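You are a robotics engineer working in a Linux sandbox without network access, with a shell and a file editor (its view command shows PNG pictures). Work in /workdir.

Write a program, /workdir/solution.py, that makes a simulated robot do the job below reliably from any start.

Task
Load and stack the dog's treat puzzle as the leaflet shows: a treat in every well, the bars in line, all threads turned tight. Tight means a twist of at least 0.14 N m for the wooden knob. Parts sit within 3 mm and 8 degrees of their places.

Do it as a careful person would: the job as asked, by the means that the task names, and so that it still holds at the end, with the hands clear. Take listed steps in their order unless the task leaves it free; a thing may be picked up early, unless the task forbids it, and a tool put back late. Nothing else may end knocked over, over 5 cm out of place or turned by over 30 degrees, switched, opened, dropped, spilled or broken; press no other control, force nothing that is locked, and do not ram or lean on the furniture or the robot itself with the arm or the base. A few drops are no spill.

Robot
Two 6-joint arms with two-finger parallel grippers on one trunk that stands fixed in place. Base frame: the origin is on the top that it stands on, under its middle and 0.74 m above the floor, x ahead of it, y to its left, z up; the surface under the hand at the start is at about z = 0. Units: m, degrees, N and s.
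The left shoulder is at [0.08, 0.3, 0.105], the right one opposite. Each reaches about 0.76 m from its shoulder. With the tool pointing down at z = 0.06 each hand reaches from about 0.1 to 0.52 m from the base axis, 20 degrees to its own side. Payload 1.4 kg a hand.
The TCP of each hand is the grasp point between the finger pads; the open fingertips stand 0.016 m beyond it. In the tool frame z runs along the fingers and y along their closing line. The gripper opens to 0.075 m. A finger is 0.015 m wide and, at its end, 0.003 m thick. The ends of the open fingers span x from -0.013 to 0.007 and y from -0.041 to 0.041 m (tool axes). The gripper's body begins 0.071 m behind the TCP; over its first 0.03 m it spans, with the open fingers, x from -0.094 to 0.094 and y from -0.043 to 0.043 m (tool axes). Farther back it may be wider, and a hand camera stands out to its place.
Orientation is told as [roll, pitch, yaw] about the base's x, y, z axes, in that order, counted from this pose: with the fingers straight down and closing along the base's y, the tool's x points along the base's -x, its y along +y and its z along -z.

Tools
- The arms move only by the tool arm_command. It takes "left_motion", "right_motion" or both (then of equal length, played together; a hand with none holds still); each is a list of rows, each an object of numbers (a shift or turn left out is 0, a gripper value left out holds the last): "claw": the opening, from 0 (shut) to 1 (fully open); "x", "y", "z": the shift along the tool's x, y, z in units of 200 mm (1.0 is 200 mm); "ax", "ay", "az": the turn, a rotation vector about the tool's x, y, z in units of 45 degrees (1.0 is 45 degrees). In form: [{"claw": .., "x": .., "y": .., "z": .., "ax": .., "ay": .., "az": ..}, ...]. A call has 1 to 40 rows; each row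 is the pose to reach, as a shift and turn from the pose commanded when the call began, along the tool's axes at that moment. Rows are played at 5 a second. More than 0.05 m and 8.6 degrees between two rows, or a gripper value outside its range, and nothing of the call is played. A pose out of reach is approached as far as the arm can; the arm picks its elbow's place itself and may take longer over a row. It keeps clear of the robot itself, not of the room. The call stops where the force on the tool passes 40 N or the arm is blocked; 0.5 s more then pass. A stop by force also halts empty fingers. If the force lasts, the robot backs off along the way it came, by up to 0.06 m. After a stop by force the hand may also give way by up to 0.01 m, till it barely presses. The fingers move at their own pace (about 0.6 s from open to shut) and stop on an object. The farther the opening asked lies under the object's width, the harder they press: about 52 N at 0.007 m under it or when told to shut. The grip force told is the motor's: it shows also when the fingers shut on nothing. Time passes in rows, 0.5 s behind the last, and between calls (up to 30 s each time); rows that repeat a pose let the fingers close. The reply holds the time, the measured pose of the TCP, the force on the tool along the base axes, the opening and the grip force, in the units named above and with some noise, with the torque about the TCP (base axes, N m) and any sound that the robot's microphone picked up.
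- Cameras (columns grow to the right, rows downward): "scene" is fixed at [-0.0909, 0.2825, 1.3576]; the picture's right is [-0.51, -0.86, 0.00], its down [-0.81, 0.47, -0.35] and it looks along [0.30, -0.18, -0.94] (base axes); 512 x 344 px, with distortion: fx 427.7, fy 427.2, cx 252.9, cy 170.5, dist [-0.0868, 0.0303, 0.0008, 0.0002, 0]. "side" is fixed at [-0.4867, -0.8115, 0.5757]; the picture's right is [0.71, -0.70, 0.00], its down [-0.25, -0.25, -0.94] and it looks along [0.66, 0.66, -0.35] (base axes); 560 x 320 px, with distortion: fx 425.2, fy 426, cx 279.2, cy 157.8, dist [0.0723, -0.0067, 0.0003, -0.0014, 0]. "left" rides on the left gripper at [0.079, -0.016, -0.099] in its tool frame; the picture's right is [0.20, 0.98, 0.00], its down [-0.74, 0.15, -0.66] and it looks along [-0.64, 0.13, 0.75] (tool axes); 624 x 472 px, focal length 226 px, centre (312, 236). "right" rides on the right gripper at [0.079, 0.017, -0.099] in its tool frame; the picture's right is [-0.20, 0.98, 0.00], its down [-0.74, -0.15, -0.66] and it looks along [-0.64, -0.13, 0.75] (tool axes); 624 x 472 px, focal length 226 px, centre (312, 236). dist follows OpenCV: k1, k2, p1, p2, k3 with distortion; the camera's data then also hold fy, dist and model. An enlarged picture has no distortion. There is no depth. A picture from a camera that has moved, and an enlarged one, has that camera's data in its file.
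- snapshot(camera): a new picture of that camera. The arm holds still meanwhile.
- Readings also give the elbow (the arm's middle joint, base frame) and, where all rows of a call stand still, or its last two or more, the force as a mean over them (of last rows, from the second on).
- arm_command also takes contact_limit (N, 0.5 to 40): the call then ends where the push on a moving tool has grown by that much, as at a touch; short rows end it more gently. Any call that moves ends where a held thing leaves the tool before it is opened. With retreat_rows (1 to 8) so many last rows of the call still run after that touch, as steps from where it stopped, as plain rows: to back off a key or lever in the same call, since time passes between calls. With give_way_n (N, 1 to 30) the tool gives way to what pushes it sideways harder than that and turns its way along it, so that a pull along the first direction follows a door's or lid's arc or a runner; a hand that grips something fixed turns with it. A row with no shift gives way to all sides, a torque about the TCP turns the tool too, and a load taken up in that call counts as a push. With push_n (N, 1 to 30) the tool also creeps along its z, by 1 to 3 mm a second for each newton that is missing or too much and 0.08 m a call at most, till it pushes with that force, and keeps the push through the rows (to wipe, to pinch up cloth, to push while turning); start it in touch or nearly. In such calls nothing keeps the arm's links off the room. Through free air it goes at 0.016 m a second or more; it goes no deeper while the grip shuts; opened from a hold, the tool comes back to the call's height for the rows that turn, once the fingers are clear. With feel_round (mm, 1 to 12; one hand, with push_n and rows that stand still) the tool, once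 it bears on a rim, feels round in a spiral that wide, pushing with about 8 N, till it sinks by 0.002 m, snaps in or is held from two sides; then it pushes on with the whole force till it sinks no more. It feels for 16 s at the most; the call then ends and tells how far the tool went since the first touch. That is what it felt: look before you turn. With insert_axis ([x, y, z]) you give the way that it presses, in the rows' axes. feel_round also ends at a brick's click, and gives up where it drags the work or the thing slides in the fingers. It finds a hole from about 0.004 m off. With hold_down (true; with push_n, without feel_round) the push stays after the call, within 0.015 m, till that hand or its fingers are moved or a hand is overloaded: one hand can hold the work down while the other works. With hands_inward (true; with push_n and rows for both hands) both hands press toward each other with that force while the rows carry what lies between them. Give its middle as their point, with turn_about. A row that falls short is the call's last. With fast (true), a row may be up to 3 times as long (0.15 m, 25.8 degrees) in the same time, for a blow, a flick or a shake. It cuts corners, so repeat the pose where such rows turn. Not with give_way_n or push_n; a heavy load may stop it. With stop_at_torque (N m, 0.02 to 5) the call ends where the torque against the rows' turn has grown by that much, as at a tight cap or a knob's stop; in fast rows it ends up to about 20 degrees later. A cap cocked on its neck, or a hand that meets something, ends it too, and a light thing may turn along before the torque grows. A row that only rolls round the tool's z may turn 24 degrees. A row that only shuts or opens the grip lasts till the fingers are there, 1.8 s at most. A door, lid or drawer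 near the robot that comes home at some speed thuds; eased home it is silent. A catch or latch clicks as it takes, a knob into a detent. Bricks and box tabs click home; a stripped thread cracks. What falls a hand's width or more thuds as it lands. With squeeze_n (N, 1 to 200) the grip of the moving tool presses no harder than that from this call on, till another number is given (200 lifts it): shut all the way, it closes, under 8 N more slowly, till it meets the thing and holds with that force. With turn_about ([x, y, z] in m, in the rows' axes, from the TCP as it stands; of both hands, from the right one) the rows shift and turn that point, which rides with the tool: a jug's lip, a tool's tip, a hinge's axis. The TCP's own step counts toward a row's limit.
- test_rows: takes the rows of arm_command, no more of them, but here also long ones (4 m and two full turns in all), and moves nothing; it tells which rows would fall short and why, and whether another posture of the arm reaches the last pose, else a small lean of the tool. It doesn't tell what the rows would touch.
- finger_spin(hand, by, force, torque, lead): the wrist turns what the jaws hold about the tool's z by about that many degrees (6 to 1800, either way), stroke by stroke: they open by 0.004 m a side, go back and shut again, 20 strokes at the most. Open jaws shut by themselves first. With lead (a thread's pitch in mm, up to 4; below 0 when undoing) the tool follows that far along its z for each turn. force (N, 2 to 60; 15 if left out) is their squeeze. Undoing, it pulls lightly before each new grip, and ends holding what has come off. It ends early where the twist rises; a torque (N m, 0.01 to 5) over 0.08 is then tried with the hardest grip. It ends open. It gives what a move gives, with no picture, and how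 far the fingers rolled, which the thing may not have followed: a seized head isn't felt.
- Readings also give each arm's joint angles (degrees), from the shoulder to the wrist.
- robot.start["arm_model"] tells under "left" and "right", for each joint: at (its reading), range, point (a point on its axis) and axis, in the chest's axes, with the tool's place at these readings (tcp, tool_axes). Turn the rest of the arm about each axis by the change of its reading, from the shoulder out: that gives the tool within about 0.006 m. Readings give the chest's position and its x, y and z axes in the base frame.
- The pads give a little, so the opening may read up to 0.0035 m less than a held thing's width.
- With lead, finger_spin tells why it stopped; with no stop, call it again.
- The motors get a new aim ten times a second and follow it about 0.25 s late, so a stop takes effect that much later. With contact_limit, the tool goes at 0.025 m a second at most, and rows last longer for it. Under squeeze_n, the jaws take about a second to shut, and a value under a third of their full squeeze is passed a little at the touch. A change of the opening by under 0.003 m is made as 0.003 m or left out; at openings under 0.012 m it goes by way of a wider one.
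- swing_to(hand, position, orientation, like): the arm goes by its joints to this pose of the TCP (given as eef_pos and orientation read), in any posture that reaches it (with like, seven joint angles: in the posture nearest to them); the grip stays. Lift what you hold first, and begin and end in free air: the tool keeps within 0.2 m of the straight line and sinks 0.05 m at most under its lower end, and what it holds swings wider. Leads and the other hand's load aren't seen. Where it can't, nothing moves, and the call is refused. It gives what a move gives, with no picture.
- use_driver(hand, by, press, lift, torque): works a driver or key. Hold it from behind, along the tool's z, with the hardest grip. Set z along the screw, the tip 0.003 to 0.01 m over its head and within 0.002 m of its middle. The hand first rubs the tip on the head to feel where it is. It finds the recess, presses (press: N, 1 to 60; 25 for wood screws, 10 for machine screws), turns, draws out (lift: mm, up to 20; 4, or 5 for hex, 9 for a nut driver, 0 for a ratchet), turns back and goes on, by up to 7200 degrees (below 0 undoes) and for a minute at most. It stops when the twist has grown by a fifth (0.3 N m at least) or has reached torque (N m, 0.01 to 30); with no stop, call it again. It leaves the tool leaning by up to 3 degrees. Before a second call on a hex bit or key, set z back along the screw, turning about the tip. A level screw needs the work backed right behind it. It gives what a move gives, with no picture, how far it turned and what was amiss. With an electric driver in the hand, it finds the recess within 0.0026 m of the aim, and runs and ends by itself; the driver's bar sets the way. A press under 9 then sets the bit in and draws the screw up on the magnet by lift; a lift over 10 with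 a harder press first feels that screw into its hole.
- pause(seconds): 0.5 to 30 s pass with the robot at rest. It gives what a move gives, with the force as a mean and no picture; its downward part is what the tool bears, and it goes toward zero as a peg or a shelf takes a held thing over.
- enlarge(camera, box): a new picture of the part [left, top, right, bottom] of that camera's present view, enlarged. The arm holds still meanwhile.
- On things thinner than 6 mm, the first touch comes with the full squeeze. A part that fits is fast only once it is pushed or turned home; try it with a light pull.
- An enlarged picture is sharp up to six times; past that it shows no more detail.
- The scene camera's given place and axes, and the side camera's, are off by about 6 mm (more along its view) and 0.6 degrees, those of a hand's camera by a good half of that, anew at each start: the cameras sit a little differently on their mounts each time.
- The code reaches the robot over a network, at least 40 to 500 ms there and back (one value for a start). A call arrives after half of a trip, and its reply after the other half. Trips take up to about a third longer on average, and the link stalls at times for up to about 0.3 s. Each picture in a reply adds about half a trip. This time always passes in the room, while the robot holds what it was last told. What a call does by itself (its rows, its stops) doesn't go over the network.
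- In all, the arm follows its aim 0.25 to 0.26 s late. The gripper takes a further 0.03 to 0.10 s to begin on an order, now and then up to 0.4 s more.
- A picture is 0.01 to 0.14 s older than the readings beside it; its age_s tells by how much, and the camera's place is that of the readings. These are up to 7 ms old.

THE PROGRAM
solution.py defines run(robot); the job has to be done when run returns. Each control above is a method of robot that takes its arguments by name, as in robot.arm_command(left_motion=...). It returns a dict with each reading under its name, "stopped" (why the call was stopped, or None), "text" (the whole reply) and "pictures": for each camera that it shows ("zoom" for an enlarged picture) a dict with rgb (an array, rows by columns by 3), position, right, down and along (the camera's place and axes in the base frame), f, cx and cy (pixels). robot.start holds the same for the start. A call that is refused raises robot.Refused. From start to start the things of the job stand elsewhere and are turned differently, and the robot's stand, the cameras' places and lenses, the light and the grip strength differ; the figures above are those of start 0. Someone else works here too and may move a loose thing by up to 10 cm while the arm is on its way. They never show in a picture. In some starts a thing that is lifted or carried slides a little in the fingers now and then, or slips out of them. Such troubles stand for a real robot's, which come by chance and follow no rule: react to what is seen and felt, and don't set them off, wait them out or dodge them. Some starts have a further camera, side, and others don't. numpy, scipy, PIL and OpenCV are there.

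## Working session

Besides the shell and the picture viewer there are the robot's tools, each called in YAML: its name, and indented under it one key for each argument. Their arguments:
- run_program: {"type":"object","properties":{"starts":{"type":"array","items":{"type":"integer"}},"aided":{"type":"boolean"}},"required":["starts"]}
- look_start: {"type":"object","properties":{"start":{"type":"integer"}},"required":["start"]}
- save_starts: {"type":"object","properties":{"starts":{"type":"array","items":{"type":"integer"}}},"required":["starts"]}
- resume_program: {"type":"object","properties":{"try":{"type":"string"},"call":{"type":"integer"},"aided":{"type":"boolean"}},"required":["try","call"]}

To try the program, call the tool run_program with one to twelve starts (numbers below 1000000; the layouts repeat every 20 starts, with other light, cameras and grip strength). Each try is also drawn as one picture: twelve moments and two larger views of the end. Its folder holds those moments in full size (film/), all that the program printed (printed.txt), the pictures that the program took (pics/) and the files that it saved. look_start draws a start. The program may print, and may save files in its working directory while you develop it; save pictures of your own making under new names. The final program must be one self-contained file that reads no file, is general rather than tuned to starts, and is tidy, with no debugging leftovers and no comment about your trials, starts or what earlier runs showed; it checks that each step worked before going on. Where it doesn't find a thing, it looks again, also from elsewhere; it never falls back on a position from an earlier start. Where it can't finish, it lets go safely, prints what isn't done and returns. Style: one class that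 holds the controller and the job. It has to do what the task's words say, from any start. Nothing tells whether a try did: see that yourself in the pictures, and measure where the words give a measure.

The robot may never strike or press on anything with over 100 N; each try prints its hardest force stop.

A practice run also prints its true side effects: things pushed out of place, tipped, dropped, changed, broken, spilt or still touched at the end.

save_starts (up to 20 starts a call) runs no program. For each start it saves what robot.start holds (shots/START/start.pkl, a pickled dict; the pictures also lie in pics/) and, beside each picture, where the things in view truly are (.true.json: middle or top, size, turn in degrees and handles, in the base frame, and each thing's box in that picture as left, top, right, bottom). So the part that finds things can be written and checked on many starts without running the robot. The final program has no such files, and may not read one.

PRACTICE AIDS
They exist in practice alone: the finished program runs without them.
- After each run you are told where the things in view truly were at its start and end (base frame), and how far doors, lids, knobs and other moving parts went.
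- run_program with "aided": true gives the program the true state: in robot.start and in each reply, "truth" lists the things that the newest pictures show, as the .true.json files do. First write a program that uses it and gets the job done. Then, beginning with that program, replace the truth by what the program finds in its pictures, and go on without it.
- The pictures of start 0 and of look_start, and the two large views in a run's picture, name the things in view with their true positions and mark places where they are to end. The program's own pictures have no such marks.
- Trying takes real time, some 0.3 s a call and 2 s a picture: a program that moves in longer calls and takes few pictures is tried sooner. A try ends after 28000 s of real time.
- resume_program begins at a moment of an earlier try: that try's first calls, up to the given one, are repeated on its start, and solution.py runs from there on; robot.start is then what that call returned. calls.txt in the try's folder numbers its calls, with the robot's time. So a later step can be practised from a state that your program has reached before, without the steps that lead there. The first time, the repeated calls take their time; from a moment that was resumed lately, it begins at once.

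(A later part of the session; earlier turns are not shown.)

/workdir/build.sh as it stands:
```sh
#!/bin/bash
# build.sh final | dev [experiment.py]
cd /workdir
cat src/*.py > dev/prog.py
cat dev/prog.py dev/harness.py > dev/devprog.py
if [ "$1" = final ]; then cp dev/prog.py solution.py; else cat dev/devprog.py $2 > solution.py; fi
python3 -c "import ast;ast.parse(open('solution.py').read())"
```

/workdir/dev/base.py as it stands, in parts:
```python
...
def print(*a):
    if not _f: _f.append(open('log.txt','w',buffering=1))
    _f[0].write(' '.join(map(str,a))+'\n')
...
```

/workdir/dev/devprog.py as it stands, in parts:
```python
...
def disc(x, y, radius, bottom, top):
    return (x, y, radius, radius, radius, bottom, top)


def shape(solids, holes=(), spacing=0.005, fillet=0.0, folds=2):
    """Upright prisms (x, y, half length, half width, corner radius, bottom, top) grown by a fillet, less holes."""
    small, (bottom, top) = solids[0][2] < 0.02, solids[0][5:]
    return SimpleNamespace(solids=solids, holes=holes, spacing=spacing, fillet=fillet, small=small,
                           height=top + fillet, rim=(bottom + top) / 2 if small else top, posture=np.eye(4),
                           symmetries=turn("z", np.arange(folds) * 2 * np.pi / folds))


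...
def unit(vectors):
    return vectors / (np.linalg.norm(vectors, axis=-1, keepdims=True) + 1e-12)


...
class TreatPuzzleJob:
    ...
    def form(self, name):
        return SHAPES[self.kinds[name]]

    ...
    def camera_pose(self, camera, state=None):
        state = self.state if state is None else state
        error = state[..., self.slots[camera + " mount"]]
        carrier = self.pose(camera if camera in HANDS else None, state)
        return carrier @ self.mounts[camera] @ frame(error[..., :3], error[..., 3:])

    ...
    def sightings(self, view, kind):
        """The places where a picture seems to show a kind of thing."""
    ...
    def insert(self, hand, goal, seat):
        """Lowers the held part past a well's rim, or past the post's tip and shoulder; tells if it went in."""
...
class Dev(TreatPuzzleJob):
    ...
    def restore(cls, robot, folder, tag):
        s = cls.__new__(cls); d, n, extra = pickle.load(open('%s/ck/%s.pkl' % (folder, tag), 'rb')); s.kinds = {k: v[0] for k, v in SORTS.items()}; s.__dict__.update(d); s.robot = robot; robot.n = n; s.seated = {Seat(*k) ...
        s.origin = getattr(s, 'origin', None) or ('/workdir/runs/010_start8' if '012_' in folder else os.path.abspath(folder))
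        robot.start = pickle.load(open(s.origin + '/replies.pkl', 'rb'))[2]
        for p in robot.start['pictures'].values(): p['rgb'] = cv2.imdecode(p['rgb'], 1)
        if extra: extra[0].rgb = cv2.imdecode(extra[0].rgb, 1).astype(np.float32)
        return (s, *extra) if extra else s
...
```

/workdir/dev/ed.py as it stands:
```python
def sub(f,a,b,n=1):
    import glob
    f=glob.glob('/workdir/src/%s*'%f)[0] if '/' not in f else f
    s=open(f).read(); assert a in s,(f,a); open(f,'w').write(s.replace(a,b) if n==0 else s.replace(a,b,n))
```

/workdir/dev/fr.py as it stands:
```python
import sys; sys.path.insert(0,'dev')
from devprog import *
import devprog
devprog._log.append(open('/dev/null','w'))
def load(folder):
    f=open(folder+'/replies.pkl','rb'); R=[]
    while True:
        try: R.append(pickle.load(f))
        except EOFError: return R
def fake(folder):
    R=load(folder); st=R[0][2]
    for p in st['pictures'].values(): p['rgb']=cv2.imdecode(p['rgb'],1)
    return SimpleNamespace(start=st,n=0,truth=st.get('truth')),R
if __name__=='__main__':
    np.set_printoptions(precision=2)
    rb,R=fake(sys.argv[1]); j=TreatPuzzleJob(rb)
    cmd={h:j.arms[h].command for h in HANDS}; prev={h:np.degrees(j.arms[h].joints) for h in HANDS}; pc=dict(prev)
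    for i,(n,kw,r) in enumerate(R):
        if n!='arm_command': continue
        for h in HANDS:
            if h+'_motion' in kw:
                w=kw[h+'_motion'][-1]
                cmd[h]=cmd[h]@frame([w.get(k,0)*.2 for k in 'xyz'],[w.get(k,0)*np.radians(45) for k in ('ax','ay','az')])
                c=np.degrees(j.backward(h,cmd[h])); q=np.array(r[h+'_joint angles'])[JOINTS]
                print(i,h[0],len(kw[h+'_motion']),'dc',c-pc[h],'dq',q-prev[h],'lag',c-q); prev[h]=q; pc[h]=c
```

```bash
cd /workdir && export OMP_NUM_THREADS=1 OPENBLAS_NUM_THREADS=1; python3 - <<'E'
import sys; sys.path.insert(0,'dev')
from ed import sub
sub('00','disc(0, 0, 0.0145, 0.018, 0.0285)','disc(0, 0, 0.0143, 0.018, 0.0285)')
sub('00','71, 0.0184','68, 0.0194')
sub('40','''        points -= np.outer(points[:, 2] - form.rim, eye / eye[2])
''','''        points -= np.outer(points[:, 2] - form.rim, eye / eye[2])
        tangents = unit(tangents - np.outer(tangents[:, 2], eye / eye[2]))
''')
E
cp dev/devprog.py dev/oldprog.py; ./build.sh dev; cat > dev/t5.py <<'E'
import sys,glob,re; sys.path.insert(0,'dev')
from fr import *
import oldprog
def mkview(r):
    p=r['pictures']['zoom']; rgb=cv2.GaussianBlur(cv2.imdecode(p['rgb'],1).astype(np.float32),(0,0),.8)
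    return SimpleNamespace(camera='scene',rgb=rgb,logs=np.log(rgb+5),size=np.array(rgb.shape[1::-1]),focal=p['f'],centre=np.array([p['cx'],p['cy']])-.5)
R=load('runs/029_start103')
for ck,kinds in ((65,'knob'),(107,'treat'),(152,'knob')):
    j=Dev.restore(SimpleNamespace(),'runs/029_start103','f%03d'%ck)[0]
    i=[i for i in range(ck) if R[i][0]=='enlarge' and R[i][1]['camera']=='scene'][-10]
    v=mkview(R[i][2])
    for kind in (kinds,'toppled '+kinds):
        for cls in (oldprog.TreatPuzzleJob,TreatPuzzleJob):
            j.__class__=cls; out=[]
            for g in j.sightings(v,kind)[:7 if 'treat' in kind else 3]:
                P=(j.camera_pose('scene')@g.pose)[:2,3]; t=min(R[i][2]['truth'],key=lambda t:np.linalg.norm(t['centre'][:2]-P))
                out.append('%.2f%s'%(g.score,(t['name'][:2]+'T'*(t['tilt']>30)) if np.linalg.norm(t['centre'][:2]-P)<.012 else '-'))
            print(ck,kind,cls.__module__[:3],*out)
E
python3 dev/t5.py
```

```text
65 knob old 0.55woT 0.49- 0.48gr
65 knob dev 0.65woT 0.56- 0.50-
65 toppled knob old 0.46woT 0.36- 0.33-
65 toppled knob dev 0.78woT 0.62beT 0.57-
107 treat old 0.54brT 0.41- 0.40- 0.39- 0.34- 0.34- 0.31-
107 treat dev 0.68brT 0.44- 0.44- 0.38- 0.38- 0.37- 0.37-
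107 toppled treat old 0.62brT 0.46- 0.46- 0.46- 0.44- 0.44- 0.43-
107 toppled treat dev 0.86brT 0.65- 0.58- 0.58- 0.57- 0.52- 0.52-
152 knob old 0.57woT 0.53gr 0.48-
152 knob dev 0.65woT 0.61gr 0.55br
152 toppled knob old 0.51woT 0.37- 0.36-
152 toppled knob dev 0.80woT 0.61beT 0.59gr
```

```bash
cd /workdir && export OMP_NUM_THREADS=1 OPENBLAS_NUM_THREADS=1; cat > dev/t6.py <<'E'
import sys,glob,re; sys.path.insert(0,'dev')
from fr import *
import oldprog
from collections import defaultdict
def mkview(r):
    p=r['pictures']['zoom']; rgb=cv2.GaussianBlur(cv2.imdecode(p['rgb'],1).astype(np.float32),(0,0),.8)
    return SimpleNamespace(camera='scene',rgb=rgb,logs=np.log(rgb+5),size=np.array(rgb.shape[1::-1]),focal=p['f'],centre=np.array([p['cx'],p['cy']])-.5)
S=defaultdict(list); cls=(oldprog.TreatPuzzleJob,TreatPuzzleJob)[int(sys.argv[1])]
for run in sorted(glob.glob('runs/02[3458]*')):
    L=open(run+'/log.txt').read().split('> calibrate')[0]
    calls=sorted({int(m) for m in re.findall(r'see (\d+) s (?:knob|\w+ treat \d)',L)})[:4]
    if not calls: continue
    f=open(run+'/replies.pkl','rb'); R=[pickle.load(f) for _ in range(calls[-1]+1)]
    j=Dev.restore(SimpleNamespace(),run,'s0' if os.path.exists(run+'/ck/s0.pkl') else 'f%03d'%calls[-1]); 
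    if isinstance(j,tuple): continue
    j.__class__=cls
    for i in calls:
        v=mkview(R[i][2]); T=[t for k in calls for t in R[k][2]['truth']]
        for kind in ('treat','knob'):
            for g in j.sightings(v,kind):
                col=g.sort[1] if hasattr(g,'sort') else g.colour
                if col not in (('beige',) if kind=='knob' else ('beige','brown','green')): continue
                P=(j.camera_pose('scene')@g.pose)[:2,3]
                ok=any(np.linalg.norm(t['centre'][:2]-P)<.012 and ('knob' if kind=='knob' else col+' dog') in t['name'] for t in T)
                S[kind,ok].append(g.score)
for k in sorted(S): print(cls.__module__[:3],k,len(S[k]),np.round(np.percentile(S[k],[5,10,25,50] if k[1] else [90,99,99.7,100]),2).tolist())
E
python3 dev/t6.py 0 > /tmp/a & python3 dev/t6.py 1; wait; cat /tmp/a
```

```text
dev ('knob', False) 103 [0.6, 0.95, 0.95, 0.95]
dev ('knob', True) 29 [0.93, 0.96, 0.98, 1.01]
dev ('treat', False) 70 [0.54, 0.55, 0.56, 0.56]
dev ('treat', True) 199 [0.78, 0.84, 0.89, 0.96]
old ('knob', False) 92 [0.54, 0.83, 0.83, 0.83]
old ('knob', True) 29 [0.81, 0.84, 0.86, 0.87]
old ('treat', False) 55 [0.46, 0.48, 0.48, 0.48]
old ('treat', True) 197 [0.68, 0.72, 0.76, 0.81]
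```

```bash
cd /workdir && wc -l src/*.py && cat src/40_survey.py
```

```text
  263 src/00_head.py
  187 src/10_core.py
  143 src/20_motion.py
  174 src/30_vision.py
  191 src/40_survey.py
  118 src/50_plan.py
  330 src/60_actions.py
   82 src/70_job.py
    4 src/99_run.py
 1492 total
    # ---- Finding things ----

    def plan_view(self, view, height, cell):
        """Redraws a picture as a map of one level: the cells' places, their colours and which of them it shows."""
        xs, ys = (np.arange(*span, cell) for span in WORKSPACE)
        grid = np.stack(np.broadcast_arrays(xs, ys[:, None], height), axis=-1)
        seen = self.open_to_view(view, grid.reshape(-1, 3)).reshape(grid.shape[:2])
        part = np.ix_(seen.any(axis=1), seen.any(axis=0))
        pixels = self.pixels(view, apply(inverse(self.camera_pose(view.camera)), grid[part]))
        return grid[part], self.sample(view.logs, pixels), seen[part]

    @staticmethod
    def template(form, pose, eye, cell, half):
        """A kernel that rewards edges along a shape's outline and counts edges on its top against it."""
        edges = edge_points(form, eye @ pose[:3, :3])
        edges = edges[np.abs(edges[:, 0, 2] - form.rim) < 0.001 + 3 * form.fillet]
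        kernel = np.zeros((2 * half + 1, 2 * half + 1, 3), np.float32)
        if form.small:
            edges = edges[sight_gap(form, edges[:, 0], eye @ pose[:3, :3]) > -0.0002]
            steps = np.arange(-half, half + 1) * cell
            cells = np.stack(np.broadcast_arrays(steps, steps[:, None], form.rim), axis=-1)
            top = shape_distance(form, (cells + (form.height - form.rim) * eye / eye[2]) @ pose[:3, :3]) < 1e-5
            kernel[top, 2] = -0.3 / top.sum()
        points, tangents, _ = np.moveaxis(edges @ pose[:3, :3].T, 1, 0)
        points -= np.outer(points[:, 2] - form.rim, eye / eye[2])
        tangents = unit(tangents - np.outer(tangents[:, 2], eye / eye[2]))
        columns, rows = np.rint(points[:, :2].T / cell).astype(int) + half
        ways = -(tangents[:, 0] + 1j * tangents[:, 1]) ** 2 / len(points)
        np.add.at(kernel[..., :2], (rows, columns), np.c_[ways.real, ways.imag])
        return kernel

    def appearance(self, view, form, pose):
        """The colour of a shape's top at a pose, and how evenly it differs from what surrounds it."""
        relative = inverse(self.camera_pose(view.camera)) @ pose
        eye = inverse(relative)[:3, 3]
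        edges = edge_points(form, eye)
        around = edges[:, 0] + (0.002 if form.small else 0.005) * edges[:, 2]
        rings = (1, 0.75, 0.5) if form is SHAPES["treat tray"] else (1,)
        top = np.vstack([share * footprint(form) for share in rings]) + [0, 0, form.height]
        top, around = (self.sample(view.logs, self.pixels(view, apply(relative, points))[None])[0]
                       for points in (top, around[sight_gap(form, around, eye) > 0.001]))
        usual = np.median(top, axis=0)
        colour = min(COLOURS, key=lambda colour: np.linalg.norm(np.diff(usual) + COLOURS[colour]))
        likeness = [np.exp(-np.sum((logs - usual) ** 2, axis=1) / spread ** 2).mean()
                    for logs, spread in ((top, 0.3), (around, 0.2))]
        return colour, likeness[0] - likeness[1]

    def sightings(self, view, kind):
        """The places where a picture seems to show a kind of thing."""
        form = SHAPES[kind]
        cell, step = (0.0008, 10) if form.small else (0.002, 2)
        grid, logs, seen = self.plan_view(view, form.rim, cell)
        slopes = (cv2.Sobel(logs, cv2.CV_32F, 1, 0) + 1j * cv2.Sobel(logs, cv2.CV_32F, 0, 1)) / 8
        ways, energy = np.sum(slopes ** 2, axis=2), np.sum(np.abs(slopes) ** 2, axis=2)
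        field = np.dstack([ways.real, ways.imag, energy]) * (seen / (energy + 0.045 ** 2))[..., None]
        half = int(np.hypot(*form.solids[0][2:4]) / cell) + 24
        field = np.pad(field.astype(np.float32), ((half, half), (half, half), (0, 0)))
        eye = self.camera_pose(view.camera)[:3, 3] - grid[seen].mean(axis=0)
        turns = turn("z", np.radians(np.arange(0, 360 / len(form.symmetries), step)))
        scores = [cv2.matchTemplate(field, self.template(form, pose, eye, cell, half), cv2.TM_CCORR) for pose in turns]
        scores, best_turns = np.max(scores, axis=0) * seen, np.argmax(scores, axis=0)
        found = []
        for _ in range(10):
            best = np.unravel_index(scores.argmax(), scores.shape)
            pose = frame(grid[best] * [1, 1, 0]) @ turns[best_turns[best]]
            colour, contrast = self.appearance(view, form, pose)
            found.append(SimpleNamespace(view=view, kind=kind, colour=colour, score=scores[best] + 0.4 * contrast,
                                         pose=inverse(self.camera_pose(view.camera)) @ pose @ up(form.rim)))
            scores[np.linalg.norm(grid - grid[best], axis=-1) < 0.02] = -1
        return sorted(found, key=lambda sighting: -sighting.score)

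    def ground(self, points, ignored):
        """The height of the highest large thing, or of the table, under points."""
        heights = np.arange(0.001, KNOB_SEAT.height + 1e-4, 0.001)
        names = [name for name in self.present([ignored]) if name in LARGE]
        probes = points[..., None, :] * [1, 1, 0] + np.outer(heights - 0.001, [0, 0, 1])
        return np.max((self.distance_to(names, probes) < -1e-4) * heights, axis=-1)

    def resting(self, name, pose):
        """Sets a level pose down on what lies under it, or beside an edge that it barely overlaps."""
        points = footprint(self.form(name))
        shifts = frame([(x, y, 0) for x in (0, -0.003, 0.003) for y in (0, -0.003, 0.003)])
        ground = min(self.ground(apply(shifts @ pose, points), name), key=np.sum)
        along, across, height = linprog([0, 0, 1], -points - [0, 0, 1], -ground, bounds=(-1, 1)).x
        return frame([*pose[:2, 3], height], [0, 0, heading(pose)]) @ frame(rotvec=np.arctan([across, -along, 0]))

    def enter(self, name, sighting):
        """Believes a thing to be where it was sighted, unless that is ruled out."""
        self.kinds[name] = sighting.kind
        form, view = self.form(name), sighting.view
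        camera = view.pose if view.camera in HANDS else self.camera_pose(view.camera)
        seen = camera @ sighting.pose
        ray = camera[:3, 3] - seen[:3, 3]
        level = frame((seen[:3, 3] + ray * (form.rim - seen[2, 3]) / ray[2]) * [1, 1, 0], [0, 0, heading(seen)])
        if name in self.things:
            level = min(level @ form.symmetries, key=lambda pose: abs(heading(inverse(self.pose(name)) @ pose)))
        pose = level
        for _ in range(0 if name in FURNISHINGS else 3):
            pose = self.resting(name, frame(ray * pose[2, 3] / ray[2]) @ level)
        taken = [self.pose(other) for other in self.present(FURNISHINGS) if self.form(other).small == form.small]
        if name == "knob" and "base" in self.things:
            taken += [self.seat_pose(seat) for seat in SEATS[:2]]
        if (pose[0, 3] > self.leaflet_foot or any(np.linalg.norm((other - pose)[:3, 3]) < 0.015 for other in taken)
                or name in FURNISHINGS and self.ground(pose[None, :3, 3], name) > 0):
            return False
        tilt = 0.1 + min(np.degrees(lean(pose)), 8)
        self.believe(name, pose, [100, 100, 0.2 + tilt / 2], [tilt, tilt, 8 if form.small else 2])
        # The place is known only relative to the camera, whose own error it shares.
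        slopes = self.project_edges(view, name, np.array([[[0, 0, form.rim], [1, 0, 0]]]), self.state)[2][0]
        self.observe(slopes, np.zeros(2), 0.002 * view.focal / np.linalg.norm(ray))
        return True

    def postures(self, name):
        """The kinds to look for: a small thing that went missing may have toppled."""
        kind = SORTS[name][0]
        return [kind, "toppled " + kind] if name in self.things and name not in LARGE else [kind]

    def search(self, view, names):
        """Enters the missing things that a picture shows clearly; returns the doubtful sightings."""
        wanted = {name: self.postures(name) for name in names if name in self.missing}
        found = [sighting for kind in set().union(*wanted.values()) for sighting in self.sightings(view, kind)
                 if sighting.score >= 0.4]
        doubtful = []
        for name, kinds in wanted.items():
            for sighting in found:
                if name not in self.missing or sighting.kind not in kinds or sighting.colour != SORTS[name][1]:
                    continue
                if len(kinds) > 1 or sighting.score < (0.85 if name in LARGE else 0.65):
                    doubtful.append((name, sighting))
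                elif self.enter(name, sighting):
                    self.missing.remove(name)
                    self.measure(self.view_of(view.camera, [name]) if name in LARGE else view, name)
        return doubtful

    def check_sightings(self, doubtful):
        """Takes a close look at the likeliest of the doubtful sightings; at each place the best fitting one counts."""
        in_vain = 0
        for name, sighting in sorted(doubtful, key=lambda entry: -entry[1].score):
            if in_vain < 5 and name in self.missing and self.enter(name, sighting):
                view = self.view_from_above(self.nearer_hand(self.pose(name)), [name], 0.025)
                rivals = [rival for other, rival in doubtful
                          if other == name and np.linalg.norm((rival.pose - sighting.pose)[:3, 3]) < 0.015]
                self.enter(name, max(rivals, key=lambda rival: self.enter(name, rival) and self.fit(view, name)[0]))
                if self.measure(view, name):
                    self.missing.remove(name)
                else:
                    in_vain += 1

    def patches(self):
        """The middles of the patches of the table, nearest first to where the missing things should be."""
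        rest = [np.array([x, y, 0]) for x in (0.22, 0.42) for y in (-0.4, -0.2, 0, 0.2, 0.4)]
        while rest and self.missing:
            known = [name for name in sorted(self.missing) + ["treat tray"] if name in self.things]
            if known:
                rest.sort(key=lambda middle: np.linalg.norm(middle - self.pose(known[0])[:3, 3]))
            yield rest.pop(0)

    def find_leaflet(self, view):
        """The leaflet's foot is where a wide stretch of pale paper begins."""
        grid, logs, seen = self.plan_view(view, 0, 0.004)
        behind = grid[..., 0] > max((self.pose(name)[0, 3] for name in self.present()), default=np.inf)
        paper = seen & behind & (np.linalg.norm(np.diff(logs) + COLOURS["grey"], axis=2) < 0.2)
        wide = np.sum(paper & (self.distance_to(self.present(), grid) > 0.01), axis=0) * 0.004 > 0.2
        self.leaflet_foot = grid[0, wide, 0].min(initial=np.inf)

    def survey(self):
        """Checks that the large things stand where they did, and finds whatever is missing."""
        for hand in HANDS:
            self.park(hand)
        for name in LARGE:
            if name not in self.missing and not self.things[name].parent:
                self.doubt(name, [2, 2, 0], [0, 0, 1])
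                if not self.look("scene", [name]):
                    contents = [other for other in self.present(self.seated.values())
                                if self.distance_to([name], self.pose(other)[None, :3, 3]) < 0.003]
                    self.missing.update([name], contents)
        overview = self.view("scene", [(x, y, 0) for x in WORKSPACE[0] for y in WORKSPACE[1] * 0.88], 0)
        doubtful = self.search(overview, LARGE)
        self.find_leaflet(overview)
        for middle in self.patches():
            corners = [middle + (x, y, 0) for x in (-0.1, 0.1) for y in (-0.1, 0.1)]
            doubtful += self.search(self.view("scene", corners, 0.02), SORTS)
        if not self.calibrated and "base" not in self.missing:
            self.calibrate()
            self.find_leaflet(overview)
        self.check_sightings(doubtful)
        for middle in self.patches():
            hand = self.nearer_hand(frame(middle))
            self.hover(hand, middle, FAR_VIEW)
            self.check_sightings(self.search(self.view(hand, [middle], 0.13), SORTS))
```

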